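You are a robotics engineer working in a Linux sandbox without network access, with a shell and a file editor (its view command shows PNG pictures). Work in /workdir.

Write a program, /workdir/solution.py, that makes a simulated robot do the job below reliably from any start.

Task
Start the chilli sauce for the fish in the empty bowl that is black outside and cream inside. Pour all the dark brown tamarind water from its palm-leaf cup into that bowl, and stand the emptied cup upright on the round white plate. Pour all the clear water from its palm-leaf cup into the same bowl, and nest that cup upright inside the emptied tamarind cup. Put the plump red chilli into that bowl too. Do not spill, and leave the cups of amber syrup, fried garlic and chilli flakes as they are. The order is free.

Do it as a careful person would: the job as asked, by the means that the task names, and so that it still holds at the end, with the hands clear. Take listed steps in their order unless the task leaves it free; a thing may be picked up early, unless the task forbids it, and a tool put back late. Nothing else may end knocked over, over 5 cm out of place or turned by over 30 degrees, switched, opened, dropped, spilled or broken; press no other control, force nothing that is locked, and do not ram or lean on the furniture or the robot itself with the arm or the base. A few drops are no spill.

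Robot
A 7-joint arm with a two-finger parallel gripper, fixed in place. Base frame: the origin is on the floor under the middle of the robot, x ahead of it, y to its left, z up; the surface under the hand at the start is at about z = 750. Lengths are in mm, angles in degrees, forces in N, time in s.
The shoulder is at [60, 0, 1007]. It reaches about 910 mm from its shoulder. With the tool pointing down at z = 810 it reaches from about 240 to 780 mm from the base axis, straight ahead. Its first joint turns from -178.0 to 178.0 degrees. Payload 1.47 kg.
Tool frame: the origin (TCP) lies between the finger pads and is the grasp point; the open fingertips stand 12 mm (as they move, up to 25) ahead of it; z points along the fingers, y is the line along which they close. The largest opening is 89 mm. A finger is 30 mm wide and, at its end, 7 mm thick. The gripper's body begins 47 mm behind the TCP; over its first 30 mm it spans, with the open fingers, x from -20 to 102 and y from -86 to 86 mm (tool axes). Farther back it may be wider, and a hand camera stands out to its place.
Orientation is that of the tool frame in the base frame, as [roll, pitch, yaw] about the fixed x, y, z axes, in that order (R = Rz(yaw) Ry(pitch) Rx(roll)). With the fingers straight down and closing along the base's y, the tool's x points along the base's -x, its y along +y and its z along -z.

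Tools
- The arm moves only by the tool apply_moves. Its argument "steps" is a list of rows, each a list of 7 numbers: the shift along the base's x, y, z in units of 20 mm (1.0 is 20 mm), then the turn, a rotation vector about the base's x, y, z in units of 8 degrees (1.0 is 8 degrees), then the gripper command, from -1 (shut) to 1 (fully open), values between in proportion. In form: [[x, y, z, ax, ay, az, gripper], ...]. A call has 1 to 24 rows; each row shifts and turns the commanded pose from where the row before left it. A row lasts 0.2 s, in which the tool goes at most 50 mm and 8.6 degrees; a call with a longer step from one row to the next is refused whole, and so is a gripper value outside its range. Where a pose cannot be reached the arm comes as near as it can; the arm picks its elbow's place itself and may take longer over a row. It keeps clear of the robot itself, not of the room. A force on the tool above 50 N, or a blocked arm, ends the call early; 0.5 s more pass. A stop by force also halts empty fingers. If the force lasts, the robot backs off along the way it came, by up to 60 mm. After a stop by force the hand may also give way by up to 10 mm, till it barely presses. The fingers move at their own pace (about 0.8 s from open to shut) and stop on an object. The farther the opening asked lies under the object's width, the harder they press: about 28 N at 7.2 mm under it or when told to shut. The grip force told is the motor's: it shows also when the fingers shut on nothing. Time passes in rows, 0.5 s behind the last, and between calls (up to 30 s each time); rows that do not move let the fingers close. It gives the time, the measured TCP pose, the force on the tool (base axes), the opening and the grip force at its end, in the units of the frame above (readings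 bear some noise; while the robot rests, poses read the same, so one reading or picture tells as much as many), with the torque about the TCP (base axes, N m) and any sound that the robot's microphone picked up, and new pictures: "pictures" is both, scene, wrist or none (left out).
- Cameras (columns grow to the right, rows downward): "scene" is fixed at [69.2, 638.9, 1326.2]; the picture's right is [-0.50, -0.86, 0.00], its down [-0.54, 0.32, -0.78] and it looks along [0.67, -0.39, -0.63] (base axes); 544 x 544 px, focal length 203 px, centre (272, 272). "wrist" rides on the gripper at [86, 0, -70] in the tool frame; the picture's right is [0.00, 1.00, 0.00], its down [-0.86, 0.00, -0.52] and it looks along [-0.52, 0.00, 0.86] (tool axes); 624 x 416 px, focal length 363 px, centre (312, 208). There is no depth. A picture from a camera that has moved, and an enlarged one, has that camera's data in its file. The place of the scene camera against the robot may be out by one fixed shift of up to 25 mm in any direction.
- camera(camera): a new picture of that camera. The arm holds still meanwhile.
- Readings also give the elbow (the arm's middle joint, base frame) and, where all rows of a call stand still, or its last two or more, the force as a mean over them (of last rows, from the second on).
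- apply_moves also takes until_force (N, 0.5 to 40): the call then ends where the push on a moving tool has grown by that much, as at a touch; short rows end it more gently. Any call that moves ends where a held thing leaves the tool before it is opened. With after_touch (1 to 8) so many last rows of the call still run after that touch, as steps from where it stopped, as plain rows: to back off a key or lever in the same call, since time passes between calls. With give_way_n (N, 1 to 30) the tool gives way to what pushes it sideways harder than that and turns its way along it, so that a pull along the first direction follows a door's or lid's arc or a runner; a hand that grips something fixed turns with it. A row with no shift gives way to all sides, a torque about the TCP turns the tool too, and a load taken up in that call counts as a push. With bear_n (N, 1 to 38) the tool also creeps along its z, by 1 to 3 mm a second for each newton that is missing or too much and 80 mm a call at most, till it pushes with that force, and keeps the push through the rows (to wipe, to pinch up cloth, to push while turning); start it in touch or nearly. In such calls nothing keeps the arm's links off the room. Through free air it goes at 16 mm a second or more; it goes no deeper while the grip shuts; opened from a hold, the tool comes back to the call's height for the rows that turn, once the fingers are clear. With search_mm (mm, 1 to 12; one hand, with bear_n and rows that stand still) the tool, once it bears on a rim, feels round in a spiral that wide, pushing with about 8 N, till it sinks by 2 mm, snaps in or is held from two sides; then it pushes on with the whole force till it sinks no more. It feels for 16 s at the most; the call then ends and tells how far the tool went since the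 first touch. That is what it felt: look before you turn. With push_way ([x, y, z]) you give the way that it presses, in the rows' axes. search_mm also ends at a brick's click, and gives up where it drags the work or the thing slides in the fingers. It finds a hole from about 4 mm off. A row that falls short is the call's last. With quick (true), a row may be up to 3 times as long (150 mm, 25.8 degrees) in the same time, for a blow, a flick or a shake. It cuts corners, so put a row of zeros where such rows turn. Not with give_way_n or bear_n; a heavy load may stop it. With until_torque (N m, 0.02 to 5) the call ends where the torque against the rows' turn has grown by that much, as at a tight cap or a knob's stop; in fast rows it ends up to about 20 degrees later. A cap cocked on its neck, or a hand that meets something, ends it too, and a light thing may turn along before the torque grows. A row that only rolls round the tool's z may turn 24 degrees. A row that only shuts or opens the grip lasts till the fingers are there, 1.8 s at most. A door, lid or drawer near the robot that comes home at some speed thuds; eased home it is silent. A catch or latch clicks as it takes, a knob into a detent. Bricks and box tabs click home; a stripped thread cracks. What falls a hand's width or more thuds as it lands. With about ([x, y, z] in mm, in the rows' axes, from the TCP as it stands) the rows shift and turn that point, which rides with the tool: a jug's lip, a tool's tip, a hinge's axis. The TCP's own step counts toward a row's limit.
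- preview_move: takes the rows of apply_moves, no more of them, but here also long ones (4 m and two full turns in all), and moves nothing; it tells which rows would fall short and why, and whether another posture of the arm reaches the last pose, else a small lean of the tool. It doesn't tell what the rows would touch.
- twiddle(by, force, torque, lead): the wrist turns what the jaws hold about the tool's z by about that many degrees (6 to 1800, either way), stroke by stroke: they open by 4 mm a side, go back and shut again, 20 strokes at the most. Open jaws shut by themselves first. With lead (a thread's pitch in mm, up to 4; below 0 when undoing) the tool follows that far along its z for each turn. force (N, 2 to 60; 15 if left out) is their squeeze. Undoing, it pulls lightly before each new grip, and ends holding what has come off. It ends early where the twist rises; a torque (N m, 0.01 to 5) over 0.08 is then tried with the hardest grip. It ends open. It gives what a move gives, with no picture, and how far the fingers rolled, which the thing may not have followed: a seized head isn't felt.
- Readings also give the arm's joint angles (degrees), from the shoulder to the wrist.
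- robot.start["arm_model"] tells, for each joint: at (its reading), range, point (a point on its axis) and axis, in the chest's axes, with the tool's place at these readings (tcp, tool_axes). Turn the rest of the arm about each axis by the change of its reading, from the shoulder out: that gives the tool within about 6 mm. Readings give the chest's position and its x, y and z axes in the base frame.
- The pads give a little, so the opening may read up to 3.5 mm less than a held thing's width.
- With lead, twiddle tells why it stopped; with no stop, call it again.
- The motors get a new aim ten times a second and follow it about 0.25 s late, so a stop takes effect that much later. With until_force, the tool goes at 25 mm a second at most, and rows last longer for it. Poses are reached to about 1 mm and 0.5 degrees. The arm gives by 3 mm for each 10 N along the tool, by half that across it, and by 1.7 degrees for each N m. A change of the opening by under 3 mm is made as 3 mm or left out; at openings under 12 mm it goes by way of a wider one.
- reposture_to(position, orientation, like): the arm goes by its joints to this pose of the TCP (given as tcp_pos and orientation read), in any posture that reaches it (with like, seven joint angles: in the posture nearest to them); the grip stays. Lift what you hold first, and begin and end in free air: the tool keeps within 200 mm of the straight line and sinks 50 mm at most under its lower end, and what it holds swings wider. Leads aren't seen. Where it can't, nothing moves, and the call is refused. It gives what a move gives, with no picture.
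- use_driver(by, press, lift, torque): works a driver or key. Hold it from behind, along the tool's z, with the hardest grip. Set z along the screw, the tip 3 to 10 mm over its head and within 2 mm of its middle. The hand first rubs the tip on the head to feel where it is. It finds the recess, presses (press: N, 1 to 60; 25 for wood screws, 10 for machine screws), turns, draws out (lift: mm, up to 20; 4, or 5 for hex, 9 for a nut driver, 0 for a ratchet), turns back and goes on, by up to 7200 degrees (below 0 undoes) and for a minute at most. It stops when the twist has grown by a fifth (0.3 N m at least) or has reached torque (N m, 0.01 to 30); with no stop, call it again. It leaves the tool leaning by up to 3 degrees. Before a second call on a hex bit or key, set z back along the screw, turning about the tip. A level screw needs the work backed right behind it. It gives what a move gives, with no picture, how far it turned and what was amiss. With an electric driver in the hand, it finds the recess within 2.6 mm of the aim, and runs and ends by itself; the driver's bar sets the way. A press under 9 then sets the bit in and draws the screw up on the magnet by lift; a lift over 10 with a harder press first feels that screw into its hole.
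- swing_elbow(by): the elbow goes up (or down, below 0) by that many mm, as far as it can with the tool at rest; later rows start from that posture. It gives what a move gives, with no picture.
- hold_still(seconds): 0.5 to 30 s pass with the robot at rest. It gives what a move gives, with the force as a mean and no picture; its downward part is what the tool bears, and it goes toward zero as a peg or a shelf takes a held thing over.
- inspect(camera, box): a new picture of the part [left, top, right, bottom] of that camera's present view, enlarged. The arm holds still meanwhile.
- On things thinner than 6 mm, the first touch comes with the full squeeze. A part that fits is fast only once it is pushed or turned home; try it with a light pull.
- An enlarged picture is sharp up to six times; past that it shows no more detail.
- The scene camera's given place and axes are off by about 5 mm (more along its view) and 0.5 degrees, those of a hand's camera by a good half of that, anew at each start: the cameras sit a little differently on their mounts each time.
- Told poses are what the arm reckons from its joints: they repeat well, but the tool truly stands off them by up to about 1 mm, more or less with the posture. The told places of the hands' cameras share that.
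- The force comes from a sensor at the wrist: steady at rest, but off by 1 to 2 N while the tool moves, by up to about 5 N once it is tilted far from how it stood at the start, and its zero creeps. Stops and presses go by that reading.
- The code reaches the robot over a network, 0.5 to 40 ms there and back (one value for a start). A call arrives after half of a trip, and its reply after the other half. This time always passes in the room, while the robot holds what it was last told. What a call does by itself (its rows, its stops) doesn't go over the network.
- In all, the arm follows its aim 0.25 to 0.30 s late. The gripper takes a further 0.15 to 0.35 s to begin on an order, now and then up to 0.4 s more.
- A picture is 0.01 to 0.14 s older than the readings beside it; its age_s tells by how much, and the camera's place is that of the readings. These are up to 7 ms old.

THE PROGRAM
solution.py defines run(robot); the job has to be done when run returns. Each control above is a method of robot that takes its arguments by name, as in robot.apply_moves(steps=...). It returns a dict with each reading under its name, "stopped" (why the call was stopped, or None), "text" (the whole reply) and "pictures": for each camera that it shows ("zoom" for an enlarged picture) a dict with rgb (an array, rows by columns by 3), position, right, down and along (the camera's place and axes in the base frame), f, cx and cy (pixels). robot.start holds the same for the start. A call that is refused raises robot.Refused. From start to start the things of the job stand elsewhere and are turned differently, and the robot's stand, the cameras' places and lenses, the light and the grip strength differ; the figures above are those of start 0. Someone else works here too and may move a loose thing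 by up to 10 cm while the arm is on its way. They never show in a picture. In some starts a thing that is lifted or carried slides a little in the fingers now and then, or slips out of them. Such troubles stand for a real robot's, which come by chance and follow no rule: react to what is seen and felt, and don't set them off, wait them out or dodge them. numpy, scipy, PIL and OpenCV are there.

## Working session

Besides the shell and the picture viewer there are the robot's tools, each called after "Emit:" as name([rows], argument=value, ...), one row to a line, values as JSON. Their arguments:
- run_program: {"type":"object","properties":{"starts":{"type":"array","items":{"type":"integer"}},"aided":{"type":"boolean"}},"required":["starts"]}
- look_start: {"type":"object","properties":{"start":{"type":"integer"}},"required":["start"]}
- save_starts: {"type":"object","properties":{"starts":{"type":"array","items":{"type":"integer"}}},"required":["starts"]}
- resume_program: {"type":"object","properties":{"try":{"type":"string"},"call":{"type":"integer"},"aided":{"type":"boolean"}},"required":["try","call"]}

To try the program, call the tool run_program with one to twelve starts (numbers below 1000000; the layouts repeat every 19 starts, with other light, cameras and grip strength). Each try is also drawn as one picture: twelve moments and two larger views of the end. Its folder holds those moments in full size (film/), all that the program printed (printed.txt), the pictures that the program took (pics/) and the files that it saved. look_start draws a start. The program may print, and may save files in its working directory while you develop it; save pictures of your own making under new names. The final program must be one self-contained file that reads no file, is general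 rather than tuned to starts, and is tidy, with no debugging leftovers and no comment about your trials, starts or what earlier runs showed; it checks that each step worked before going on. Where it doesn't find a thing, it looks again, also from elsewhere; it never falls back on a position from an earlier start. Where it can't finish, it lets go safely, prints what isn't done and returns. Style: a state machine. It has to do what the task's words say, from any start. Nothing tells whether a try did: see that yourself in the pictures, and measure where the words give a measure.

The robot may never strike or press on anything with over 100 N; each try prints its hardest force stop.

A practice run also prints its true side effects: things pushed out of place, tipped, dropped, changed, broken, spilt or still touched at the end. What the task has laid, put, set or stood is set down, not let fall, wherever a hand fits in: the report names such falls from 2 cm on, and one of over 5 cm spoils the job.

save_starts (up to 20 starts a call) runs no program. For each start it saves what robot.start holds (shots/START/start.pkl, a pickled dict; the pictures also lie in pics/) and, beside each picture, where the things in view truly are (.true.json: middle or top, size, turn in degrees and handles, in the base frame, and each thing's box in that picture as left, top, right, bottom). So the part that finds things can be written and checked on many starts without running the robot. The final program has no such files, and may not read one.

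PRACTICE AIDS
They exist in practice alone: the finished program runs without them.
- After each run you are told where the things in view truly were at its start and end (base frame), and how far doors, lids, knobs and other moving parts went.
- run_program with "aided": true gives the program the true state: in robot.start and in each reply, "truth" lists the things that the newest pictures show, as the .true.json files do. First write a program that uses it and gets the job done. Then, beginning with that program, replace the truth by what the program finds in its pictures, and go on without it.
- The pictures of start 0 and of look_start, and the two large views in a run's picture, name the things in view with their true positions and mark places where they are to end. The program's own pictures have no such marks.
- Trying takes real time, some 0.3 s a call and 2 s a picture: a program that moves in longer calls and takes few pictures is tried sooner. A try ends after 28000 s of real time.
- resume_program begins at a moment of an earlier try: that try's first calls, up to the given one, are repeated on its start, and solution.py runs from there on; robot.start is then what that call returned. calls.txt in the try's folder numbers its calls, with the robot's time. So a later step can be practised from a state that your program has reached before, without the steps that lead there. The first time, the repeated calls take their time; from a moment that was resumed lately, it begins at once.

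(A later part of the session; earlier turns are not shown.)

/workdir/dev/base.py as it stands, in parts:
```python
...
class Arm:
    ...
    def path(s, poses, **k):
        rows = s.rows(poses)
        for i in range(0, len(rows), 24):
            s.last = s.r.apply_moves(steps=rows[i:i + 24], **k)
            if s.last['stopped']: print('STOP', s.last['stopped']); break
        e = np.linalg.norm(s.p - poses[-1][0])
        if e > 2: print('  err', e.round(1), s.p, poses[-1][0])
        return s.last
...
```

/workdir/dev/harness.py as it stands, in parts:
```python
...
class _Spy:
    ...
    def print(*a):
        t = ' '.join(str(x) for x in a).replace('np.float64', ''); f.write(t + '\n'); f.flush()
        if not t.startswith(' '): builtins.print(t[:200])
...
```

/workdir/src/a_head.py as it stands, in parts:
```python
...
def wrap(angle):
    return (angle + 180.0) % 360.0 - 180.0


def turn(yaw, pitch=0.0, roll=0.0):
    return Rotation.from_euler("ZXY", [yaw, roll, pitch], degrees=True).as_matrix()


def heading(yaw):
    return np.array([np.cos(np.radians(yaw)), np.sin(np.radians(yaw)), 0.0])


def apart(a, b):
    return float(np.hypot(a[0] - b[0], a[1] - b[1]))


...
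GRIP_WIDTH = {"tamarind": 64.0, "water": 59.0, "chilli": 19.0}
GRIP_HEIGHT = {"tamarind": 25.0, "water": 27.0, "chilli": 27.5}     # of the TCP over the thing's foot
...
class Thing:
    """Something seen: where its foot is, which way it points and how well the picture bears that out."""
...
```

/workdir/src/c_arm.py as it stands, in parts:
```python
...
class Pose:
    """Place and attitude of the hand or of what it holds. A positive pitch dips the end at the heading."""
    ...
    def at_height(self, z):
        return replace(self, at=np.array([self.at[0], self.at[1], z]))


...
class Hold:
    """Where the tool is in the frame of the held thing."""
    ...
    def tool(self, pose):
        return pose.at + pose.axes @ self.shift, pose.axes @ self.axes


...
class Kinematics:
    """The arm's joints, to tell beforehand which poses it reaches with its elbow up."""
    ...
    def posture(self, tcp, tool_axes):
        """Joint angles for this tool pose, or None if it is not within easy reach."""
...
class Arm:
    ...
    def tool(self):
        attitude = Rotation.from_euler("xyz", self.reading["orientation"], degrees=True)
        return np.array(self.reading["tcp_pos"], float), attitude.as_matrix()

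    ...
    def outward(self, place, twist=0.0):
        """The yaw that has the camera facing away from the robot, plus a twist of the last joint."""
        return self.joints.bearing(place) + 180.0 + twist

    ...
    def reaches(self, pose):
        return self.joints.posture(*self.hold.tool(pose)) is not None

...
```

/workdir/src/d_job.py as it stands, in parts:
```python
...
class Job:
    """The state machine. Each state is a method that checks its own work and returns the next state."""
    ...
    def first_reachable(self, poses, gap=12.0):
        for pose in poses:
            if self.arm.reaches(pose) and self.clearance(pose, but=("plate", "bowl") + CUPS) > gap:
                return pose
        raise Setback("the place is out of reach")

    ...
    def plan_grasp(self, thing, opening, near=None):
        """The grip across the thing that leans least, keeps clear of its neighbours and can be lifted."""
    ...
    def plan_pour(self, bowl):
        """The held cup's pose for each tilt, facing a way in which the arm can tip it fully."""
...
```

Emit:
run_program(starts=[811957,48211])

```text
start 811957: the program ran to its end; ended at 220 s after 138 calls; force stops 0; side effects: none; picture: runs/059_start811957/film.png
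truly, at the start (base frame, mm): tamarind cup middle [622.0, 344.0, 772.0], turned -124.0 degrees; cereal bowl middle [345.0, 179.0, 784.0], turned -176.0 degrees; side plate middle [473.0, 538.0, 760.0], turned 92.0 degrees; water cup middle [597.0, 61.0, 774.0], turned 86.0 degrees; plump red chilli middle [346.0, -114.0, 759.0], turned 15.0 degrees
truly, at the end (base frame, mm): tamarind cup middle [474.0, 538.0, 778.0], turned -36.0 degrees; cereal bowl middle [345.0, 179.0, 784.0], turned -176.0 degrees; side plate middle [473.0, 538.0, 760.0], turned 92.0 degrees; water cup middle [473.0, 539.0, 786.0], turned -36.0 degrees; plump red chilli middle [351.0, 176.0, 771.0], turned 41.0 degrees; palm syrup cup middle [712.0, 54.0, 770.0], turned -110.0 degrees

start 48211: the program ran to its end; ended at 234 s after 141 calls; force stops 0; side effects: none; picture: runs/059_start48211/film.png
truly, at the start (base frame, mm): tamarind cup middle [582.0, 274.0, 772.0], turned 2.0 degrees; cereal bowl middle [273.0, -92.0, 784.0], turned 97.0 degrees; side plate middle [359.0, 317.0, 760.0], turned -43.0 degrees; water cup middle [605.0, 148.0, 774.0], turned 16.0 degrees; plump red chilli middle [395.0, -233.0, 759.0], turned 138.0 degrees
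truly, at the end (base frame, mm): tamarind cup middle [352.0, 320.0, 778.0], turned 138.0 degrees; cereal bowl middle [272.0, -90.0, 784.0], turned 99.0 degrees; side plate middle [359.0, 317.0, 760.0], turned -43.0 degrees; water cup middle [352.0, 320.0, 786.0], turned 138.0 degrees; plump red chilli middle [270.0, -88.0, 771.0], turned 156.0 degrees; palm syrup cup middle [662.0, 4.0, 770.0], turned -110.0 degrees
```

```bash
cd /workdir && cat > solution.py <<'E'
def run(robot):
    print(robot.start["text"])
E
python3 - <<'E'
import json,glob
run='/workdir/runs/058_start811957'
calls=[int(l.split()[0]) for l in open(run+'/calls.txt') if l.strip().endswith('camera')]
fs=sorted(glob.glob(run+'/pics/*_wrist.json'))[1:]
for n,f in zip(calls,fs):
    if 54<=n<=84: print(n,json.load(open(f)))
E
```

```text
54 {'position': [669.9, 419.3, 845.2], 'right': [0.8344, -0.551, -0.0012], 'down': [-0.4698, -0.7124, 0.5214], 'along': [-0.2881, -0.4345, -0.8534], 'f': 362.9, 'cx': 312.0, 'cy': 208.0, 'age_s': 0.109}
57 {'position': [298.7, 252.7, 943.5], 'right': [0.8495, 0.5276, 0.001], 'down': [0.4489, -0.7238, 0.524], 'along': [0.2772, -0.4447, -0.8517], 'f': 362.9, 'cx': 312.0, 'cy': 208.0, 'age_s': 0.129}
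59 {'position': [283.4, 278.2, 930.2], 'right': [0.8407, 0.5415, -0.0037], 'down': [0.4648, -0.7181, 0.5181], 'along': [0.2779, -0.4372, -0.8553], 'f': 362.9, 'cx': 312.0, 'cy': 208.0, 'age_s': 0.128}
64 {'position': [284.2, 278.1, 929.4], 'right': [0.8443, 0.5359, 0.0012], 'down': [0.4566, -0.7205, 0.5218], 'along': [0.2805, -0.4401, -0.853], 'f': 362.9, 'cx': 312.0, 'cy': 208.0, 'age_s': 0.111}
67 {'position': [405.0, 593.3, 911.6], 'right': [0.6078, 0.7941, 0.0008], 'down': [0.6779, -0.5195, 0.5201], 'along': [0.4134, -0.3156, -0.8541], 'f': 362.9, 'cx': 312.0, 'cy': 208.0, 'age_s': 0.097}
68 {'position': [405.0, 593.3, 911.6], 'right': [0.6078, 0.7941, 0.0008], 'down': [0.6779, -0.5195, 0.5201], 'along': [0.4134, -0.3156, -0.8541], 'f': 362.9, 'cx': 312.0, 'cy': 208.0, 'age_s': 0.114}
77 {'position': [535.3, 478.0, 910.1], 'right': [-0.5936, -0.781, -0.1944], 'down': [-0.7396, 0.4341, 0.5145], 'along': [-0.3174, 0.4492, -0.8352], 'f': 362.9, 'cx': 312.0, 'cy': 208.0, 'age_s': 0.104}
79 {'position': [535.8, 478.6, 874.3], 'right': [-0.594, -0.7806, -0.1944], 'down': [-0.7392, 0.4344, 0.5147], 'along': [-0.3174, 0.4495, -0.8351], 'f': 362.9, 'cx': 312.0, 'cy': 208.0, 'age_s': 0.102}
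81 {'position': [535.6, 478.2, 852.1], 'right': [-0.5937, -0.7809, -0.1943], 'down': [-0.7394, 0.434, 0.5147], 'along': [-0.3176, 0.4493, -0.835], 'f': 362.9, 'cx': 312.0, 'cy': 208.0, 'age_s': 0.118}
84 {'position': [534.8, 478.2, 852.2], 'right': [-0.5972, -0.7781, -0.1948], 'down': [-0.7388, 0.439, 0.5114], 'along': [-0.3124, 0.4493, -0.837], 'f': 362.9, 'cx': 312.0, 'cy': 208.0, 'age_s': 0.124}
```

Emit:
resume_program(try="058_start811957", call=71)

```text
start 811957: the program ran to its end; ended at 115 s after 0 calls; force stops 0; side effects: tamarind cup is still touched; picture: runs/060_start811957/film.png
truly, at the start (base frame, mm): tamarind cup middle [622.0, 344.0, 772.0], turned -124.0 degrees; cereal bowl middle [345.0, 179.0, 784.0], turned -176.0 degrees; side plate middle [473.0, 538.0, 760.0], turned 92.0 degrees; water cup middle [597.0, 61.0, 774.0], turned 86.0 degrees; plump red chilli middle [346.0, -114.0, 759.0], turned 15.0 degrees
truly, at the end (base frame, mm): tamarind cup middle [471.0, 535.0, 854.0], turned -41.0 degrees; cereal bowl middle [345.0, 179.0, 784.0], turned -176.0 degrees; side plate middle [473.0, 538.0, 760.0], turned 92.0 degrees; plump red chilli middle [351.0, 179.0, 771.0], turned 36.0 degrees; garlic cup middle [676.0, 470.0, 770.0], turned 28.0 degrees; fish sauce bottle middle [687.0, 621.0, 895.0], turned -90.0 degrees; spring onion piece middle [819.0, 713.0, 764.0], turned 68.0 degrees; small banana leaf middle [822.0, 355.0, 771.0], its own corners [[765.0, 447.0, 775.0], [764.0, 270.0, 774.0], [878.0, 265.0, 770.0], [888.0, 441.0, 770.0]], 100% lying open; chopping board middle [840.0, 356.0, 760.0], turned -91.0 degrees; platter's banana leaf middle [846.0, 698.0, 760.0], its own corners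 [[809.0, 775.0, 756.0], [796.0, 625.0, 758.0], [878.0, 630.0, 790.0], [897.0, 771.0, 756.0]], 100% lying open; oval platter middle [845.0, 705.0, 764.0], turned -94.0 degrees; crispy fried fish middle [863.0, 350.0, 788.0], turned -95.0 degrees; kitchen paper middle [862.0, 345.0, 773.0], its own corners [[800.0, 480.0, 781.0], [777.0, 223.0, 785.0], [925.0, 209.0, 774.0], [947.0, 466.0, 789.0]], 100% lying open
clock: 115.3
tcp_pos: [469.5, 535.5, 856.0]
orientation: [-170.4, 0.2, 140.8]
contact_force: [-0.4, -0.1, 0.2]
ft_torque: [0.02, -0.06, 0.01]
width: 62.4
grasp_force: 27.4
joint angles: [52.6, 69.8, -0.2, 24.2, 0.3, 95.6, -88.3]
elbow: [237.7, 233.2, 1059.1]
out of reach, approached as far as the arm can: row 2 (row 2: the arm is stretched; short by 3.0 mm and 4.0 degrees)
joints allow a turn about the tool's z of: [270.0, -90.0]
chest position: [-0.0, 0.1, 1007.0]
chest axes: [[1.0, 0.0, 0.0], [0.0, 1.0, 0.0], [0.0, 0.0, 1.0]]
```

Emit:
resume_program(try="058_start811957", call=70)

```text
start 811957: the program ran to its end; ended at 114 s after 0 calls; force stops 0; side effects: tamarind cup is still touched; picture: runs/061_start811957/film.png
truly, at the start (base frame, mm): tamarind cup middle [622.0, 344.0, 772.0], turned -124.0 degrees; cereal bowl middle [345.0, 179.0, 784.0], turned -176.0 degrees; side plate middle [473.0, 538.0, 760.0], turned 92.0 degrees; water cup middle [597.0, 61.0, 774.0], turned 86.0 degrees; plump red chilli middle [346.0, -114.0, 759.0], turned 15.0 degrees
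truly, at the end (base frame, mm): tamarind cup middle [471.0, 535.0, 854.0], turned -39.0 degrees; cereal bowl middle [345.0, 179.0, 784.0], turned -176.0 degrees; side plate middle [473.0, 538.0, 760.0], turned 92.0 degrees; plump red chilli middle [351.0, 179.0, 771.0], turned 36.0 degrees; garlic cup middle [676.0, 470.0, 770.0], turned 28.0 degrees; fish sauce bottle middle [687.0, 621.0, 895.0], turned -90.0 degrees; spring onion piece middle [819.0, 713.0, 764.0], turned 68.0 degrees; small banana leaf middle [822.0, 355.0, 771.0], its own corners [[765.0, 447.0, 775.0], [764.0, 270.0, 774.0], [878.0, 265.0, 770.0], [888.0, 441.0, 770.0]], 100% lying open; chopping board middle [840.0, 356.0, 760.0], turned -91.0 degrees; platter's banana leaf middle [846.0, 698.0, 760.0], its own corners [[809.0, 775.0, 756.0], [796.0, 625.0, 758.0], [878.0, 630.0, 790.0], [897.0, 771.0, 756.0]], 100% lying open; oval platter middle [845.0, 705.0, 764.0], turned -94.0 degrees; crispy fried fish middle [863.0, 350.0, 788.0], turned -95.0 degrees; kitchen paper middle [862.0, 345.0, 773.0], its own corners [[800.0, 480.0, 781.0], [777.0, 223.0, 785.0], [925.0, 209.0, 774.0], [947.0, 466.0, 789.0]], 100% lying open
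clock: 114.3
tcp_pos: [469.5, 535.4, 856.0]
orientation: [-170.4, 0.2, 142.8]
contact_force: [-0.3, -0.3, 0.0]
ft_torque: [0.05, -0.04, -0.01]
width: 62.9
grasp_force: 27.4
joint angles: [52.7, 69.9, -0.2, 24.0, -0.1, 95.7, -90.2]
elbow: [237.7, 233.2, 1058.1]
joints allow a turn about the tool's z of: [0.0, 0.0]
chest position: [-0.0, 0.1, 1007.0]
chest axes: [[1.0, 0.0, 0.0], [0.0, 1.0, 0.0], [0.0, 0.0, 1.0]]
```

```bash
cd /workdir && cp dev/final_v2.py solution.py && awk '{printf "%s:%s:%s ", $1,$2,substr($4,1,3)}' runs/058_start48211/calls.txt; echo; python3 - <<'E'
import json,glob
run='/workdir/runs/058_start48211'
calls=[int(l.split()[0]) for l in open(run+'/calls.txt') if l.strip().endswith('camera')]
fs=sorted(glob.glob(run+'/pics/*_wrist.json'))[1:]
for n,f in zip(calls,fs):
    j=json.load(open(f)); print(n,j['position'],j['right'],j['along'])
E
cat dev/kin.py | head -40; ls shots | head -30
```

```text
1:0.0:cam 2:0.8:app 3:3.9:rep 4:3.9:cam 5:6.9:app 6:6.9:cam 7:11.5:app 8:11.6:cam 9:22.5:app 10:25.1:app 11:25.2:cam 12:26.8:app 13:28.2:app 14:28.2:cam 15:29.6:app 16:29.7:cam 17:32.1:app 18:33.5:app 19:34.8:app 20:36.2:app 21:37.1:app 22:37.2:cam 23:39.8:app 24:43.6:app 25:43.7:cam 26:45.3:app 27:45.4:cam 28:50.0:app 29:51.5:app 30:52.7:app 31:54.5:app 32:56.1:app 33:56.1:cam 34:57.8:app 35:61.8:app 36:61.8:cam 37:64.8:app 38:66.1:app 39:66.2:cam 40:68.5:app 41:68.5:cam 42:70.8:app 43:72.1:app 44:73.3:app 45:73.4:cam 46:76.0:app 47:79.4:app 48:82.8:app 49:82.8:cam 50:84.5:app 51:84.5:cam 52:89.5:app 53:94.5:app 54:96.6:hol 55:101.2:app 56:101.2:cam 57:106.0:app 58:107.4:app 59:107.5:cam 60:109.1:app 61:109.1:cam 62:111.6:app 63:111.7:cam 64:113.2:app 65:114.6:app 66:114.7:cam 67:116.5:app 68:117.7:app 69:121.3:app 70:121.3:cam 71:122.2:app 72:124.8:app 73:124.9:cam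 74:127.3:app 75:128.7:app 76:128.7:cam 77:130.5:app 78:130.5:cam 79:132.9:app 80:134.3:app 81:135.5:app 82:135.5:cam 83:138.2:app 84:139.6:app 85:141.0:app 86:142.4:app 87:143.8:app 88:145.2:app 89:146.6:app 90:149.2:app 91:149.2:cam 92:152.4:app 93:154.9:app 94:154.9:cam 95:156.4:app 96:157.6:app 97:157.7:cam 98:159.5:app 99:160.7:app 100:161.5:app 101:162.9:app 102:164.9:app 103:164.9:cam 104:167.7:app 105:169.1:app 106:169.2:cam 107:170.9:app 108:170.9:cam 109:173.2:app 110:174.3:app 111:175.5:app 112:175.6:cam 113:178.2:app 114:179.6:app 115:181.0:app 116:183.2:app 117:183.2:cam 118:186.4:app 119:188.8:app 120:188.8:cam 121:190.4:app 122:191.8:app 123:191.8:cam 124:193.6:app 125:194.8:app 126:195.6:app 127:197.0:app 128:199.0:app 129:199.1:cam 130:201.5:app 131:202.9:app 132:202.9:cam 133:204.7:app 134:204.7:cam 135:206.9:app 136:208.1:app 137:209.5:app 138:209.6:cam 139:212.2:app 140:216.2:app 141:220.2:app 142:220.2:cam 143:221.8:app 144:221.9:cam 145:226.9:app 146:231.9:app 147:233.9:hol 148:238.5:app 149:238.6:cam 150:242.0:app 151:245.4:app 152:245.4:cam 153:249.3:app 154:251.1:app 155:253.7:app 156:253.7:cam 157:254.9:app 158:256.1:app 159:256.2:cam 160:258.0:app 161:259.4:app 162:260.2:app 163:261.6:app 164:263.6:app 165:263.6:cam 166:266.0:app 167:266.0:cam 168:267.8:app 169:267.9:cam 170:270.1:app 171:271.2:app 172:272.4:app 173:272.5:cam 174:275.1:app 175:279.3:app 176:279.3:cam 177:280.9:app 178:281.0:cam 179:281.1:cam 180:283.9:app 181:288.7:app 182:288.7:cam 183:289.9:app 184:289.9:cam 185:291.1:app 186:292.3:app 187:292.4:cam 188:294.2:app 189:295.6:app 190:299.2:app 191:299.2:cam 192:303.3:app 193:303.4:cam 194:307.4:app 195:307.4:cam 196:309.0:app 197:311.4:app 
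1 [232.8, 0.9, 1258.5] [0.0009, 1.0, 0.0018] [0.5161, 0.0011, -0.8566]
4 [489.9, 149.2, 1270.1] [-0.0009, -1.0, -0.0033] [-0.0059, 0.0033, -1.0]
6 [488.9, 470.5, 1269.7] [0.0008, -1.0, -0.003] [-0.0019, 0.003, -1.0]
8 [489.9, -170.2, 1270.3] [0.0017, -1.0, 0.0032] [-0.0079, -0.0032, -1.0]
11 [439.7, -276.0, 1003.3] [-0.5849, -0.8111, 0.0006] [-0.2785, 0.2002, -0.9393]
14 [456.4, -305.8, 901.7] [-0.7092, -0.705, -0.0011] [-0.3673, 0.3708, -0.853]
16 [463.1, -301.8, 883.9] [-0.6456, -0.7637, -0.0047] [-0.3928, 0.3373, -0.8556]
22 [463.0, -301.0, 848.4] [-0.6454, -0.7639, 0.0025] [-0.395, 0.3308, -0.8571]
25 [347.4, -125.6, 955.5] [-0.4009, -0.9161, -0.0008] [-0.4715, 0.2072, -0.8572]
27 [347.7, -125.1, 927.9] [-0.3935, -0.9193, -0.0007] [-0.4736, 0.2034, -0.857]
33 [362.6, -131.9, 996.8] [-0.4004, -0.9163, 0.0009] [-0.4787, 0.2084, -0.8529]
36 [578.5, 274.6, 1010.7] [0.4661, -0.8847, 0.0005] [-0.0971, -0.0516, -0.994]
39 [663.7, 275.3, 900.6] [0.0358, -0.9994, -0.0037] [-0.5188, -0.0154, -0.8548]
41 [664.5, 277.4, 880.9] [0.0448, -0.999, -0.0032] [-0.5193, -0.0206, -0.8543]
45 [664.7, 275.7, 845.0] [0.0358, -0.9994, 0.004] [-0.521, -0.0222, -0.8533]
49 [279.6, -5.9, 944.7] [0.989, -0.1475, 0.0099] [-0.0679, -0.5126, -0.8559]
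51 [284.1, 24.2, 929.2] [0.9903, -0.1391, 0.0014] [-0.0708, -0.5122, -0.8559]
56 [285.0, 24.2, 929.0] [0.9889, -0.1488, -0.0002] [-0.0773, -0.512, -0.8555]
59 [292.5, 376.3, 911.2] [0.6856, 0.728, 0.0018] [0.3801, -0.356, -0.8536]
61 [293.4, 375.3, 875.6] [0.6914, 0.7223, 0.0082] [0.3787, -0.3528, -0.8557]
63 [293.9, 375.8, 851.1] [0.6917, 0.7221, 0.009] [0.3787, -0.3521, -0.856]
66 [294.0, 375.9, 851.0] [0.6917, 0.7222, 0.005] [0.3775, -0.3557, -0.8549]
70 [392.7, 355.7, 1044.8] [0.7317, -0.6816, -0.0046] [-0.2085, -0.2174, -0.9536]
73 [601.7, 147.4, 1010.5] [0.2595, -0.9657, -0.0003] [-0.1045, -0.0278, -0.9942]
76 [684.3, 172.1, 901.0] [0.2782, -0.9605, 0.0049] [-0.4965, -0.1483, -0.8553]
78 [685.6, 170.9, 883.0] [0.2782, -0.9604, -0.0074] [-0.5021, -0.1389, -0.8536]
82 [684.2, 169.8, 848.2] [0.2701, -0.9628, -0.0023] [-0.4968, -0.1372, -0.857]
91 [596.9, 286.9, 1040.5] [0.4774, -0.8787, 0.0005] [-0.4513, -0.2457, -0.8579]
94 [604.3, 289.9, 848.0] [0.4694, -0.883, -0.0002] [-0.4574, -0.2429, -0.8554]
97 [604.3, 290.0, 848.0] [0.4695, -0.883, -0.0002] [-0.4574, -0.243, -0.8554]
103 [529.6, 248.7, 1010.7] [0.4697, -0.8828, -0.0114] [-0.1028, -0.0419, -0.9938]
106 [603.4, 291.9, 901.5] [0.4676, -0.884, 0.0022] [-0.4597, -0.2452, -0.8535]
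108 [604.5, 290.6, 883.4] [0.4744, -0.8803, -0.0041] [-0.4555, -0.2415, -0.8569]
112 [604.4, 291.2, 847.5] [0.4745, -0.8802, -0.0046] [-0.4552, -0.2408, -0.8572]
117 [597.8, 286.2, 1040.1] [0.4742, -0.8804, -0.0048] [-0.4591, -0.2426, -0.8547]
120 [603.8, 290.6, 847.8] [0.4732, -0.881, -0.0044] [-0.4515, -0.2383, -0.8598]
123 [604.2, 289.8, 848.2] [0.4657, -0.8849, -0.0045] [-0.4539, -0.2345, -0.8597]
129 [528.7, 250.4, 1010.0] [0.4749, -0.8801, -0.0008] [-0.0937, -0.0498, -0.9944]
132 [604.8, 290.7, 902.7] [0.4599, -0.888, 0.0009] [-0.4583, -0.2383, -0.8563]
134 [603.9, 290.9, 882.7] [0.4678, -0.8838, 0.0006] [-0.4564, -0.242, -0.8563]
138 [603.8, 292.4, 848.2] [0.4756, -0.8796, 0.0012] [-0.4551, -0.2472, -0.8554]
142 [217.9, -152.8, 948.3] [-0.7872, 0.6168, 0.0035] [0.316, 0.4082, -0.8564]
144 [199.5, -176.9, 931.9] [-0.7874, 0.6164, 0.0037] [0.3159, 0.4086, -0.8563]
149 [200.5, -176.1, 932.1] [-0.793, 0.6092, 0.0064] [0.3086, 0.4108, -0.8579]
152 [565.7, 180.6, 1039.6] [-0.8819, -0.4715, 0.0046] [-0.2493, 0.4577, -0.8534]
156 [605.0, 291.2, 848.3] [0.4754, -0.8797, -0.0023] [-0.4547, -0.2436, -0.8567]
159 [605.4, 291.9, 847.9] [0.4754, -0.8798, 0.004] [-0.4569, -0.2508, -0.8535]
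165 [528.7, 250.9, 1010.7] [0.4754, -0.8797, -0.0022] [-0.0938, -0.0482, -0.9944]
167 [606.0, 291.8, 920.9] [0.4635, -0.8861, -0.0009] [-0.4624, -0.2409, -0.8533]
169 [605.3, 292.5, 901.7] [0.4714, -0.8819, -0.0011] [-0.4594, -0.2445, -0.8539]
173 [602.9, 291.7, 867.5] [0.4793, -0.8777, -0.002] [-0.4492, -0.2434, -0.8597]
176 [292.1, 375.9, 954.4] [0.6835, 0.7299, -0.003] [0.3707, -0.3506, -0.8601]
178 [291.9, 376.5, 924.0] [0.6844, 0.7291, 0.0015] [0.3705, -0.3459, -0.862]
179 [291.8, 376.5, 924.1] [0.6843, 0.7292, 0.0016] [0.3706, -0.3458, -0.862]
182 [291.7, 377.1, 883.2] [0.6848, 0.7288, 0.0017] [0.3704, -0.346, -0.862]
184 [292.0, 377.2, 879.3] [0.6846, 0.7289, 0.0021] [0.3707, -0.3457, -0.8621]
187 [292.0, 377.2, 879.3] [0.6846, 0.7289, 0.0019] [0.3705, -0.3458, -0.8621]
191 [392.5, 354.5, 1044.5] [0.7293, -0.6843, -0.005] [-0.2099, -0.2168, -0.9534]
193 [360.8, -128.2, 998.1] [-0.3884, -0.9215, -0.0] [-0.4777, 0.2014, -0.8551]
195 [391.7, 355.3, 1045.4] [0.7302, -0.6832, 0.0027] [-0.203, -0.2207, -0.954]
class Kin:
    def __init__(s, start):
        m = start['arm_model']; A = np.array(start['chest axes']).T; o = np.array(start['chest position'])
        s.q0 = np.array(m['at']); s.lim = np.array(m['range'])
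        s.pt = np.array(m['point']) @ A.T + o; s.ax = np.array(m['axis']) @ A.T
        s.ax /= np.linalg.norm(s.ax, axis=1)[:, None]
        s.tcp = A @ m['tcp'] + o; s.R0 = A @ np.array(m['tool_axes']).T
    def fk(s, q):
        R, t = np.eye(3), np.zeros(3); P = []; A = []
        for i, Ri in enumerate(Rot.from_rotvec(s.ax * np.radians(np.array(q) - s.q0)[:, None]).as_matrix()):
            P.append(R @ s.pt[i] + t); A.append(R @ s.ax[i])
            t = t + R @ (s.pt[i] - Ri @ s.pt[i]); R = R @ Ri
        return R @ s.tcp + t, R @ s.R0, np.array(P), np.array(A)
    def ik(s, p, R, q=None):
        if q is None:
            az = np.degrees(np.arctan2(p[1], p[0] - 60)); yaw = np.degrees(np.arctan2(-R[1, 0], -R[0, 0]))
            q = [az, 10, 0, 80, 0, 70, (az - yaw) % 360 - 180]
        q = np.array(q, float)
        for _ in range(60):
            pc, Rc, P, A = s.fk(q)
            e = np.r_[(p - pc) / 300, Rot.from_matrix(R @ Rc.T).as_rotvec()]
            if np.abs(e).max() < 1e-4: break
            J = np.vstack([np.cross(A, pc - P).T / 300, A.T]); J[:, 2] = 0
            dq = J.T @ np.linalg.solve(J @ J.T + 1e-4 * np.eye(6), e)
            q += np.degrees(dq * min(1, .4 / np.abs(dq).max()))
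        return q, np.abs(e).max() < 1e-3
def rpy(R): return [float(v) for v in Rot.from_matrix(R).as_euler('xyz', degrees=True)]
0
1
10
11
12
13
14
15
16
17
18
2
3
4
5
6
7
8
9
```

View /workdir/runs/058_start48211/film.png

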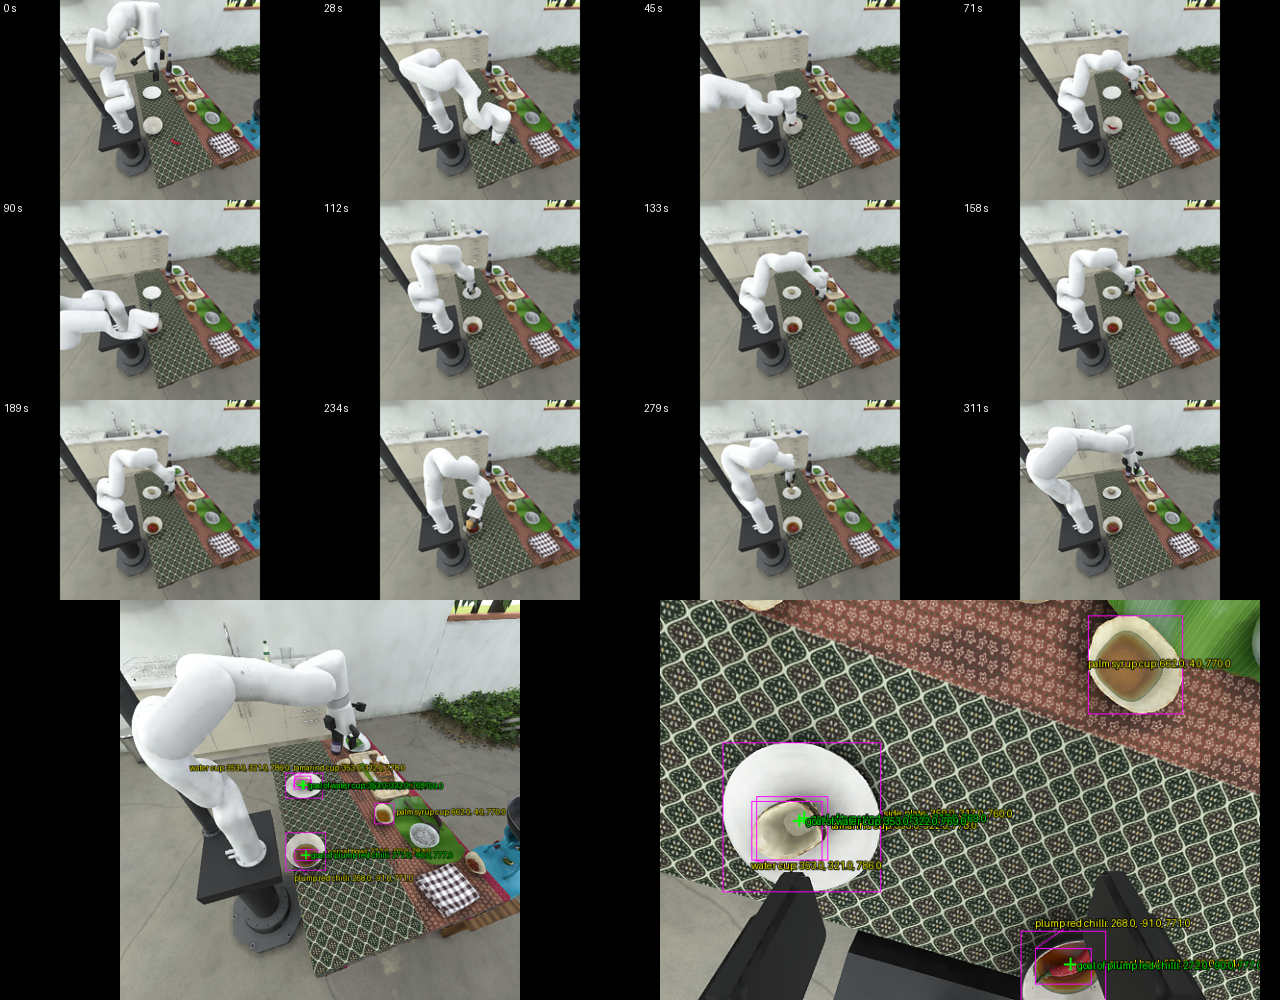

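```bash
cd /workdir && cat > dev/reachmap.py <<'E'
import sys,pickle,numpy as np,importlib.util
spec=importlib.util.spec_from_file_location('S',sys.argv[1] if len(sys.argv)>1 else 'solution.py'); S=importlib.util.module_from_spec(spec); sys.modules['S']=S; spec.loader.exec_module(S)
class R:
    class Refused(Exception): pass
def job(start,kind,flip=0,pitch=0,roll=0,dz=0):
    r=R(); r.start=pickle.load(open(f'shots/{start}/start.pkl','rb'))
    j=S.Job(r); j.item=kind; j.flip=flip
    j.arm.hold=S.Hold(np.array([0,0,S.GRIP_HEIGHT[kind]+dz]),S.turn(0,pitch,roll)@S.DOWN)
    j.arm.reading=dict(j.arm.reading,width=S.GRIP_WIDTH[kind])
    return j
if __name__=='__main__':
    np.set_printoptions(suppress=True,precision=0,linewidth=200)
    for s in range(19):
        st=pickle.load(open(f'shots/{s}/start.pkl','rb'))
        import json,glob
        T=json.load(open(glob.glob(f'shots/{s}/pics/*scene.true.json')[0]))
        T=T if isinstance(T,list) else T.get('things',T)
        k=S.Kinematics(st)
        b=[t for t in T if 'bowl' in t['name'] and 'cereal' in t['name']]
        print(s,k.shoulder,[ (t['middle'],round(S.apart(t['middle'],k.shoulder))) for t in b])
    print(st['arm_model']['range'])
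    j=job(8,'water')
    K=j.arm.joints; E=K.EASY.copy(); K.EASY=np.array([(-999,999)]*7)
    bowl=S.Thing('bowl',np.array([273,-92,750.]))
    lip=max(j.held_rim,key=lambda p:p[0])
    for tw in (45,60,75,90,105,120,135,150,-45,-60,-75,-90,-105,-120,-135,-150):
        yaw=j.arm.outward(bowl.at,tw); out=[]
        for tilt in (0,30,60,80,90):
            h=np.interp(tilt,[0,35,80],[S.CLEAR-8+lip[2],835,828]); ahead=S.heading(yaw)*np.interp(tilt,[0,20],[22,0])
            p=S.Pose(bowl.at+ahead+S.UP*(h-750)-S.turn(yaw,tilt)@lip,yaw,tilt)
            a=K.posture(*j.arm.hold.tool(p))
            out.append('none' if a is None else (''.join(f' J{i+1}={a[i]:.0f}' for i in range(7) if not E[i,0]<=a[i]<=E[i,1]) or 'ok'))
        print(tw,out)
E
python3 dev/reachmap.py
```

```text
Traceback (most recent call last):
  File "/workdir/dev/reachmap.py", line 20, in <module>
    print(s,k.shoulder,[ (t['middle'],round(S.apart(t['middle'],k.shoulder))) for t in b])
                          ~^^^^^^^^^^
KeyError: 'middle'
```

```bash
cd /workdir && python3 - <<'E'
import json,glob
T=json.load(open(glob.glob('shots/8/pics/*scene.true.json')[0]))
print(str(T)[:700])
E
```

```text
{'time_s': 0.0, 'things': [{'name': 'tamarind cup', 'centre': [582.0, 274.0, 772.0], 'size': [104.0, 64.0, 44.0], 'yaw': 2.0, 'tilt': 0, 'foot_top_z': [750.0, 794.0], 'box': [353, 283, 373, 295]}, {'name': 'cereal bowl', 'centre': [273.0, -92.0, 784.0], 'size': [150.0, 148.0, 68.0], 'yaw': 97.0, 'tilt': 0, 'foot_top_z': [750.0, 818.0], 'box': [301, 332, 345, 371]}, {'name': 'side plate', 'centre': [359.0, 317.0, 760.0], 'size': [200.0, 197.0, 20.0], 'yaw': -43.0, 'tilt': 0, 'foot_top_z': [750.0, 770.0], 'box': [296, 275, 336, 299]}, {'name': 'water cup', 'centre': [605.0, 148.0, 774.0], 'size': [96.0, 59.0,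 48.0], 'yaw': 16.0, 'tilt': 0, 'foot_top_z': [750.0, 798.0], 'box': [370, 298, 390, 3
```

```bash
cd /workdir && sed -i "s/t\['middle'\]/t['centre']/g" dev/reachmap.py && python3 dev/reachmap.py
```

```text
0 [  60.   -0. 1007.] [([331.0, 125.0, 784.0], 298)]
1 [  60.    0. 1007.] [([321.0, -62.0, 784.0], 268)]
2 [  60.    0. 1007.] [([327.0, 159.0, 784.0], 311)]
3 [  60.    0. 1007.] [([421.0, 3.0, 784.0], 361)]
4 [  60.   -0. 1007.] [([333.0, 56.0, 784.0], 279)]
5 [  60.    0. 1007.] [([424.0, 76.0, 784.0], 372)]
6 [  60.   -0. 1007.] [([340.0, 131.0, 784.0], 309)]
7 [  60.   -0. 1007.] [([457.0, 150.0, 784.0], 424)]
8 [  60.    0. 1007.] [([273.0, -92.0, 784.0], 232)]
9 [  60.   -0. 1007.] [([473.0, -12.0, 784.0], 413)]
10 [  60.   -0. 1007.] [([480.0, 220.0, 784.0], 474)]
11 [  60.   -0. 1007.] [([345.0, 179.0, 784.0], 337)]
12 [  60.   -0. 1007.] [([475.0, 123.0, 784.0], 433)]
13 [  60.   -0. 1007.] [([433.0, 134.0, 784.0], 396)]
14 [  60.   -0. 1007.] [([378.0, 112.0, 784.0], 337)]
15 [  60.    0. 1007.] [([479.0, 3.0, 784.0], 419)]
16 [  60.   -0. 1007.] [([449.0, 13.0, 784.0], 389)]
17 [  60.   -0. 1007.] [([441.0, -83.0, 784.0], 390)]
18 [  60.    0. 1007.] [([366.0, 140.0, 784.0], 337)]
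[[-175.0, 175.0], [-116.0, 118.0], [-175.0, 175.0], [-3.0, 181.0], [-175.0, 175.0], [-95.0, 178.0], [-175.0, 175.0]]
45 ['ok', ' J2=-49 J4=182', ' J4=185', ' J4=177', ' J7=-178']
60 ['ok', ' J4=178', ' J4=175', 'ok', ' J7=-175']
75 ['ok', 'ok', 'ok', 'ok', ' J7=-172']
90 ['ok', 'ok', 'ok', 'ok', ' J7=-170']
105 ['ok', 'ok', 'ok', 'ok', 'ok']
120 ['ok', 'ok', 'ok', 'ok', 'ok']
135 [' J2=-49', 'ok', 'ok', ' J7=-169', ' J7=-170']
150 [' J2=-51 J4=174', 'ok', ' J7=-170', ' J7=-172', ' J7=-173']
-45 ['ok', ' J2=-49 J4=182', ' J4=185', ' J4=177', ' J7=178']
-60 ['ok', ' J4=178', ' J4=175', 'ok', ' J7=175']
-75 ['ok', 'ok', 'ok', 'ok', ' J7=172']
-90 ['ok', 'ok', 'ok', 'ok', ' J7=170']
-105 ['ok', 'ok', 'ok', 'ok', 'ok']
-120 ['ok', 'ok', 'ok', 'ok', 'ok']
-135 [' J2=-49', 'ok', 'ok', ' J7=169', ' J7=170']
-150 [' J2=-51 J4=174', 'ok', ' J7=170', ' J7=172', ' J7=173']
```

```bash
cd /workdir && cat > dev/reachmap2.py <<'E'
import sys; sys.path.insert(0,'dev')
from reachmap import *
print('r    ',*['%4d'%r for r in range(190,641,30)])
for kind in ('tamarind','water'):
  for flip in (0,180):
    for pitch,roll in ((0,0),(12,0),(-12,0),(6,0),(-6,0),(0,6),(0,12),(0,20),(-9,-12),(9,12)):
        j=job(8,kind,flip,pitch,roll); out=[]
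        for r in range(190,641,30):
            bowl=S.Thing('bowl',np.array([60+r,0,750.]))
            try:
                t=j.plan_pour(bowl); t=t[0] if isinstance(t,tuple) else t
                out.append('%4.0f'%S.wrap(t(0).yaw-180))
            except S.Setback: out.append('   -')
        print('%s'%kind[0],flip,pitch,roll,'\t',*out)
E
time python3 dev/reachmap2.py
```

```text
r      190  220  250  280  310  340  370  400  430  460  490  520  550  580  610  640
t 0 0 0 	    -    -   90   90   90   90   90   90   90   90   90   90   90   90   90   90
t 0 12 0 	    -    -  120  105   90   90   90   90   90   90   90   90   90   90   90   90
t 0 -12 0 	    -   90   90   90   90   90   90   90   90   90   90   90   90   90   90   90
t 0 6 0 	    -    -  105   90   90   90   90   90   90   90   90   90   90   90   90   90
t 0 -6 0 	    -   90   90   90   90   90   90   90   90   90   90   90   90   90   90   90
t 0 0 6 	    - -105   90   90   90   90   90   90   90   90   90   90   90   90   90   90
t 0 0 12 	    -    -  -90   90   90   90   90   90   90   90   90   90   90   90   90   90
t 0 0 20 	    -  -90  -90  -90  -90   90   90   90   90   90   90   90   90   90   90   90
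t 0 -9 -12 	   90   90   90   90   90   90   90   90   90   90   90   90   90   90   75  -90
t 0 9 12 	    -    - -105  105  105   90   90   90   90   90   90   90   90   90   90   90
t 180 0 0 	    -    -   90   90   90   90   90   90   90   90   90   90   90   90   90   90
t 180 12 0 	    -    -    -  105   90   90   90   90   90   90   90   90   90   90   90   90
t 180 -12 0 	    -    -   90   90   90   90   90   90   90   90   90   90   90   90   90   90
t 180 6 0 	    -    -  105   90   90   90   90   90   90   90   90   90   90   90   90   90
t 180 -6 0 	    -   90   90   90   90   90   90   90   90   90   90   90   90   90   90   90
t 180 0 6 	    -    -  -90   90   90   90   90   90   90   90   90   90   90   90   90   90
t 180 0 12 	    -    -  -90   90   90   90   90   90   90   90   90   90   90   90   90   90
t 180 0 20 	    -  -90  -90  -90  -90   90   90   90   90   90   90   90   90   90   90   90
t 180 -9 -12 	   90   90   90   90   90   90   90   90   90   90   90   90   90   90   90  -90
t 180 9 12 	    -    - -105  120  105   90   90   90   90   90   90   90   90   90   90   90
w 0 0 0 	    -    -   90   90   90   90   90   90   90   90   90   90   90   90   90   90
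w 0 12 0 	    -    -    -  105   90   90   90   90   90   90   90   90   90   90   90   90
w 0 -12 0 	    -   90   90   90   90   90   90   90   90   90   90   90   90   90   90   90
w 0 6 0 	    -    -  105   90   90   90   90   90   90   90   90   90   90   90   90   90
w 0 -6 0 	    -   90   90   90   90   90   90   90   90   90   90   90   90   90   90   90
w 0 0 6 	    -    -  105   90   90   90   90   90   90   90   90   90   90   90   90   90
w 0 0 12 	    -    -  -90   90   90   90   90   90   90   90   90   90   90   90   90   90
w 0 0 20 	    -    -  -90  -90  -90   90   90   90   90   90   90   90   90   90   90   90
w 0 -9 -12 	   90   90   90   90   90   90   90   90   90   90   90   90   90   90   75   75
w 0 9 12 	    -    - -105  105  105   90   90   90   90   90   90   90   90   90   90   90
w 180 0 0 	    -    -   90   90   90   90   90   90   90   90   90   90   90   90   90   90
w 180 12 0 	    -    -    -  105   90   90   90   90   90   90   90   90   90   90   90   90
w 180 -12 0 	    -    -   90   90   90   90   90   90   90   90   90   90   90   90   90   90
w 180 6 0 	    -    -  120   90   90   90   90   90   90   90   90   90   90   90   90   90
w 180 -6 0 	    -   90   90   90   90   90   90   90   90   90   90   90   90   90   90   90
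w 180 0 6 	    -    -  105   90   90   90   90   90   90   90   90   90   90   90   90   90
w 180 0 12 	    -    -  -90   90   90   90   90   90   90   90   90   90   90   90   90   90
w 180 0 20 	    -    -  -90  -90  -90   90   90   90   90   90   90   90   90   90   90   90
w 180 -9 -12 	   90   90   90   90   90   90   90   90   90   90   90   90   90   90   90   75
w 180 9 12 	    -    - -105  120  105   90   90   90   90   90   90   90   90   90   90   90
real	0m4.009s
user	0m4.165s
sys	0m0.048s
```

```bash
cd /workdir && cat > dev/reachmap3.py <<'E'
import sys; sys.path.insert(0,'dev')
from reachmap import *
for r,pitch in ((190,0),(205,0),(220,0),(220,12),(235,12)):
    j=job(8,'water',0,pitch)
    K=j.arm.joints; E=K.EASY.copy(); K.EASY=np.array([(-999,999)]*7)
    bowl=S.Thing('bowl',np.array([60+r,0,750.]))
    lip=max(j.held_rim,key=lambda p:p[0]); print('r',r,'pitch',pitch)
    for tw in (60,75,90,105,120,135):
        yaw=j.arm.outward(bowl.at,tw); out=[]
        for tilt in (0,30,60,80,90):
            h=np.interp(tilt,[0,35,80],[S.CLEAR-8+lip[2],835,828]); ahead=S.heading(yaw)*np.interp(tilt,[0,20],[22,0])
            p=S.Pose(bowl.at+ahead+S.UP*(h-750)-S.turn(yaw,tilt)@lip,yaw,tilt)
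            a=K.posture(*j.arm.hold.tool(p))
            out.append('none' if a is None else (''.join(f' J{i+1}={a[i]:.0f}' for i in range(7) if not E[i,0]<=a[i]<=E[i,1]) or 'ok'))
        print('  ',tw,out)
E
python3 dev/reachmap3.py; python3 - <<'E'
import pickle,glob,numpy as np
# joint angles actually met while pouring with the bowl near the robot
L=pickle.load(open('/workdir/runs/059_start48211/log.pkl','rb'))
for l in L:
    if l['state']=='pour' and l['name']!='camera': print(l['n'],l['item'],l['reply']['joint angles'],l['reply']['orientation'],[x for x in l['reply']['text'].split('\n') if 'reach' in x])
E
```

```text
r 190 pitch 0
   60 [' J2=-53 J4=175', ' J2=-65 J4=185', ' J4=180', ' J7=-169', ' J7=-176']
   75 [' J2=-56 J4=176', ' J2=-56 J4=181', 'ok', 'ok', ' J7=-174']
   90 [' J2=-58 J4=177', ' J2=-48 J4=176', 'ok', 'ok', ' J7=-172']
   105 [' J2=-61 J4=178', 'ok', 'ok', 'ok', ' J7=-171']
   120 [' J2=-64 J4=179', 'ok', 'ok', ' J7=-170', ' J7=-171']
   135 [' J2=-67 J4=180', 'ok', 'ok', ' J7=-171', ' J7=-172']
r 205 pitch 0
   60 ['ok', ' J2=-56 J4=183', ' J4=178', 'ok', ' J7=-176']
   75 [' J2=-50 J4=174', ' J2=-49 J4=178', 'ok', 'ok', ' J7=-173']
   90 [' J2=-52 J4=175', 'ok', 'ok', 'ok', ' J7=-171']
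   105 [' J2=-55 J4=176', 'ok', 'ok', 'ok', ' J7=-170']
   120 [' J2=-57 J4=177', 'ok', 'ok', 'ok', ' J7=-170']
   135 [' J2=-60 J4=178', 'ok', 'ok', ' J7=-171', ' J7=-172']
r 220 pitch 0
   60 ['ok', ' J2=-49 J4=180', ' J4=176', 'ok', ' J7=-175']
   75 ['ok', ' J4=176', 'ok', 'ok', ' J7=-172']
   90 ['ok', 'ok', 'ok', 'ok', ' J7=-170']
   105 [' J2=-49', 'ok', 'ok', 'ok', ' J7=-169']
   120 [' J2=-51 J4=175', 'ok', 'ok', 'ok', ' J7=-170']
   135 [' J2=-54 J4=176', 'ok', 'ok', ' J7=-170', ' J7=-171']
r 220 pitch 12
   60 [' J2=-50 J4=176', ' J4=180', 'ok', ' J7=-177', ' J7=-183']
   75 [' J4=174', 'ok', 'ok', ' J7=-174', ' J7=-178']
   90 ['ok', 'ok', 'ok', ' J7=-172', ' J7=-175']
   105 ['ok', 'ok', 'ok', ' J7=-170', ' J7=-172']
   120 ['ok', 'ok', 'ok', ' J7=-170', ' J7=-171']
   135 ['ok', 'ok', 'ok', ' J7=-171', ' J7=-172']
r 235 pitch 12
   60 ['ok', ' J4=177', 'ok', ' J7=-176', ' J7=-182']
   75 ['ok', 'ok', 'ok', ' J7=-173', ' J7=-177']
   90 ['ok', 'ok', 'ok', ' J7=-171', ' J7=-174']
   105 ['ok', 'ok', 'ok', ' J7=-169', ' J7=-171']
   120 ['ok', 'ok', 'ok', ' J7=-169', ' J7=-170']
   135 ['ok', 'ok', 'ok', ' J7=-170', ' J7=-171']
47 tamarind [36.9, -10.8, -22.8, 145.0, -5.9, 44.9, -35.0] [179.8, -0.2, 53.6] []
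48 tamarind [12.3, -55.9, -38.2, 168.3, -34.5, 65.3, -77.1] [179.9, 0.2, 81.5] []
50 tamarind [15.1, -53.9, -35.9, 171.2, -33.1, 61.1, -72.2] [179.9, 0.3, 81.6] []
52 tamarind [20.9, -57.4, -73.8, 165.2, -20.0, 60.6, -99.0] [179.7, -40.0, 81.3] []
53 tamarind [36.0, -69.4, -105.6, 145.8, -6.7, 79.2, -114.3] [-179.1, -80.1, 80.9] []
54 tamarind [36.0, -69.4, -105.6, 145.8, -6.7, 79.2, -114.3] [-179.2, -80.0, 81.0] []
55 tamarind [14.8, -53.6, -35.5, 171.2, -32.7, 61.0, -72.1] [-180.0, 0.3, 81.2] []
84 water [42.3, -11.8, -37.4, 143.8, -10.0, 46.0, 59.9] [180.0, -0.1, -47.6] []
85 water [2.0, -50.6, -25.8, 169.2, -23.2, 60.0, 124.8] [-179.4, -0.1, -128.0] []
87 water [-3.3, -51.6, -29.9, 171.4, -27.2, 59.1, 119.7] [-179.9, -0.1, -128.0] []
89 water [1.4, -22.0, -5.7, 163.5, -36.9, 68.7, 147.3] [179.9, -39.8, -127.5] []
90 water [9.2, 15.8, 4.9, 142.4, -38.3, 98.1, 167.5] [179.6, -80.0, -127.4] []
91 water [9.2, 15.8, 4.9, 142.4, -38.3, 98.1, 167.5] [179.4, -80.0, -127.2] []
92 water [-3.9, -51.6, -29.5, 171.6, -27.0, 58.9, 119.1] [-179.7, -0.1, -127.7] []
```

```bash
cd /workdir && cat > dev/reachmap4.py <<'E'
import sys,json,glob; sys.path.insert(0,'dev')
from reachmap import *
rs={}
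for s in range(19):
    for f in glob.glob(f'shots/{s}/pics/*.true.json'):
        for t in json.load(open(f))['things']:
            if t['name'] in('tamarind cup','water cup','side plate','cereal bowl','plump red chilli'): rs.setdefault(t['name'],{})[s]=round(S.apart(t['centre'],(60,0)))
for k,v in rs.items(): print(k,sorted(v.values()))
R_=list(range(170,271,20))+list(range(640,801,20))
print('r           ',*['%4d'%r for r in R_])
def row(name,f):
    out=[]
    for r in R_:
        try: out.append('  ok' if f(np.array([60+r,0,750.])) else '   -')
        except S.Setback: out.append('   -')
    print('%-12s'%name,*out)
for pitch in (0,-12,12):
    j=job(8,'tamarind',0,pitch); a=j.arm
    def st(p):
        seat=j.first_reachable(S.Pose(p,a.outward(p,t)) for t in (90,-90,60,-60,30,-30,0))
        return a.reaches(seat.at_height(S.PLATE_FLOOR+60)) and a.reaches(seat.at_height(S.CLEAR-12))
    row('stand seat%d'%pitch,lambda p:j.first_reachable(S.Pose(p,a.outward(p,t)) for t in (90,-90,60,-60,30,-30,0)))
    row('stand all%d'%pitch,st)
j=job(8,'water',0,0,0,19); a=j.arm
row('nest',lambda p:j.first_reachable(S.Pose(p+S.UP*6.5,a.outward(p,t)) for t in (90,-90)))
row('nest hi',lambda p:j.first_reachable(S.Pose(p+S.UP*87,a.outward(p,t)) for t in (90,-90)))
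for kind in ('tamarind','chilli'):
  for yaw in (0,45,90):
    j=job(8,kind); j.arm.hold=S.BARE
    row('pick %s%d'%(kind[0],yaw),lambda p:j.plan_grasp(S.Thing(kind,p,yaw),89))
E
python3 dev/reachmap4.py
```

```text
tamarind cup [451, 539, 566, 574, 582, 583, 589, 590, 592, 599, 599, 637, 644, 652, 652, 659, 660, 697, 721]
cereal bowl [232, 268, 279, 298, 309, 311, 337, 337, 337, 361, 372, 389, 390, 396, 413, 419, 424, 433, 474]
side plate [409, 415, 430, 431, 436, 436, 467, 471, 546, 566, 573, 586, 587, 588, 591, 616, 678, 685, 700]
water cup [474, 482, 482, 492, 514, 516, 540, 561, 565, 566, 567, 570, 579, 580, 581, 592, 597, 634, 656]
plump red chilli [220, 285, 308, 315, 343, 360, 385, 407, 408, 422, 453, 472, 484, 522, 526, 534, 552, 561, 567]
r             170  190  210  230  250  270  640  660  680  700  720  740  760  780  800
stand seat0     -    -    -    -   ok   ok   ok   ok   ok   ok    -    -    -    -    -
stand all0      -    -    -    -   ok   ok   ok   ok   ok   ok    -    -    -    -    -
stand seat-12    -    -   ok   ok   ok   ok   ok   ok   ok   ok    -    -    -    -    -
stand all-12    -    -   ok   ok   ok   ok   ok   ok   ok   ok    -    -    -    -    -
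stand seat12    -    -    -    -   ok   ok   ok   ok   ok   ok   ok   ok   ok    -    -
stand all12     -    -    -    -   ok   ok   ok   ok   ok   ok   ok    -    -    -    -
nest            -    -    -    -   ok   ok   ok   ok   ok   ok    -    -    -    -    -
nest hi         -    -    -   ok   ok   ok   ok   ok   ok   ok    -    -    -    -    -
pick t0         -   ok   ok   ok   ok   ok   ok   ok   ok   ok   ok   ok   ok    -    -
pick t45        -   ok   ok   ok   ok   ok   ok   ok   ok   ok   ok   ok   ok    -    -
pick t90        -    -    -   ok   ok   ok   ok   ok   ok   ok   ok    -    -    -    -
pick c0         -   ok   ok   ok   ok   ok   ok   ok   ok   ok   ok   ok   ok    -    -
pick c45        -   ok   ok   ok   ok   ok   ok   ok   ok   ok   ok   ok   ok    -    -
pick c90        -    -    -   ok   ok   ok   ok   ok   ok   ok   ok    -    -    -    -
```

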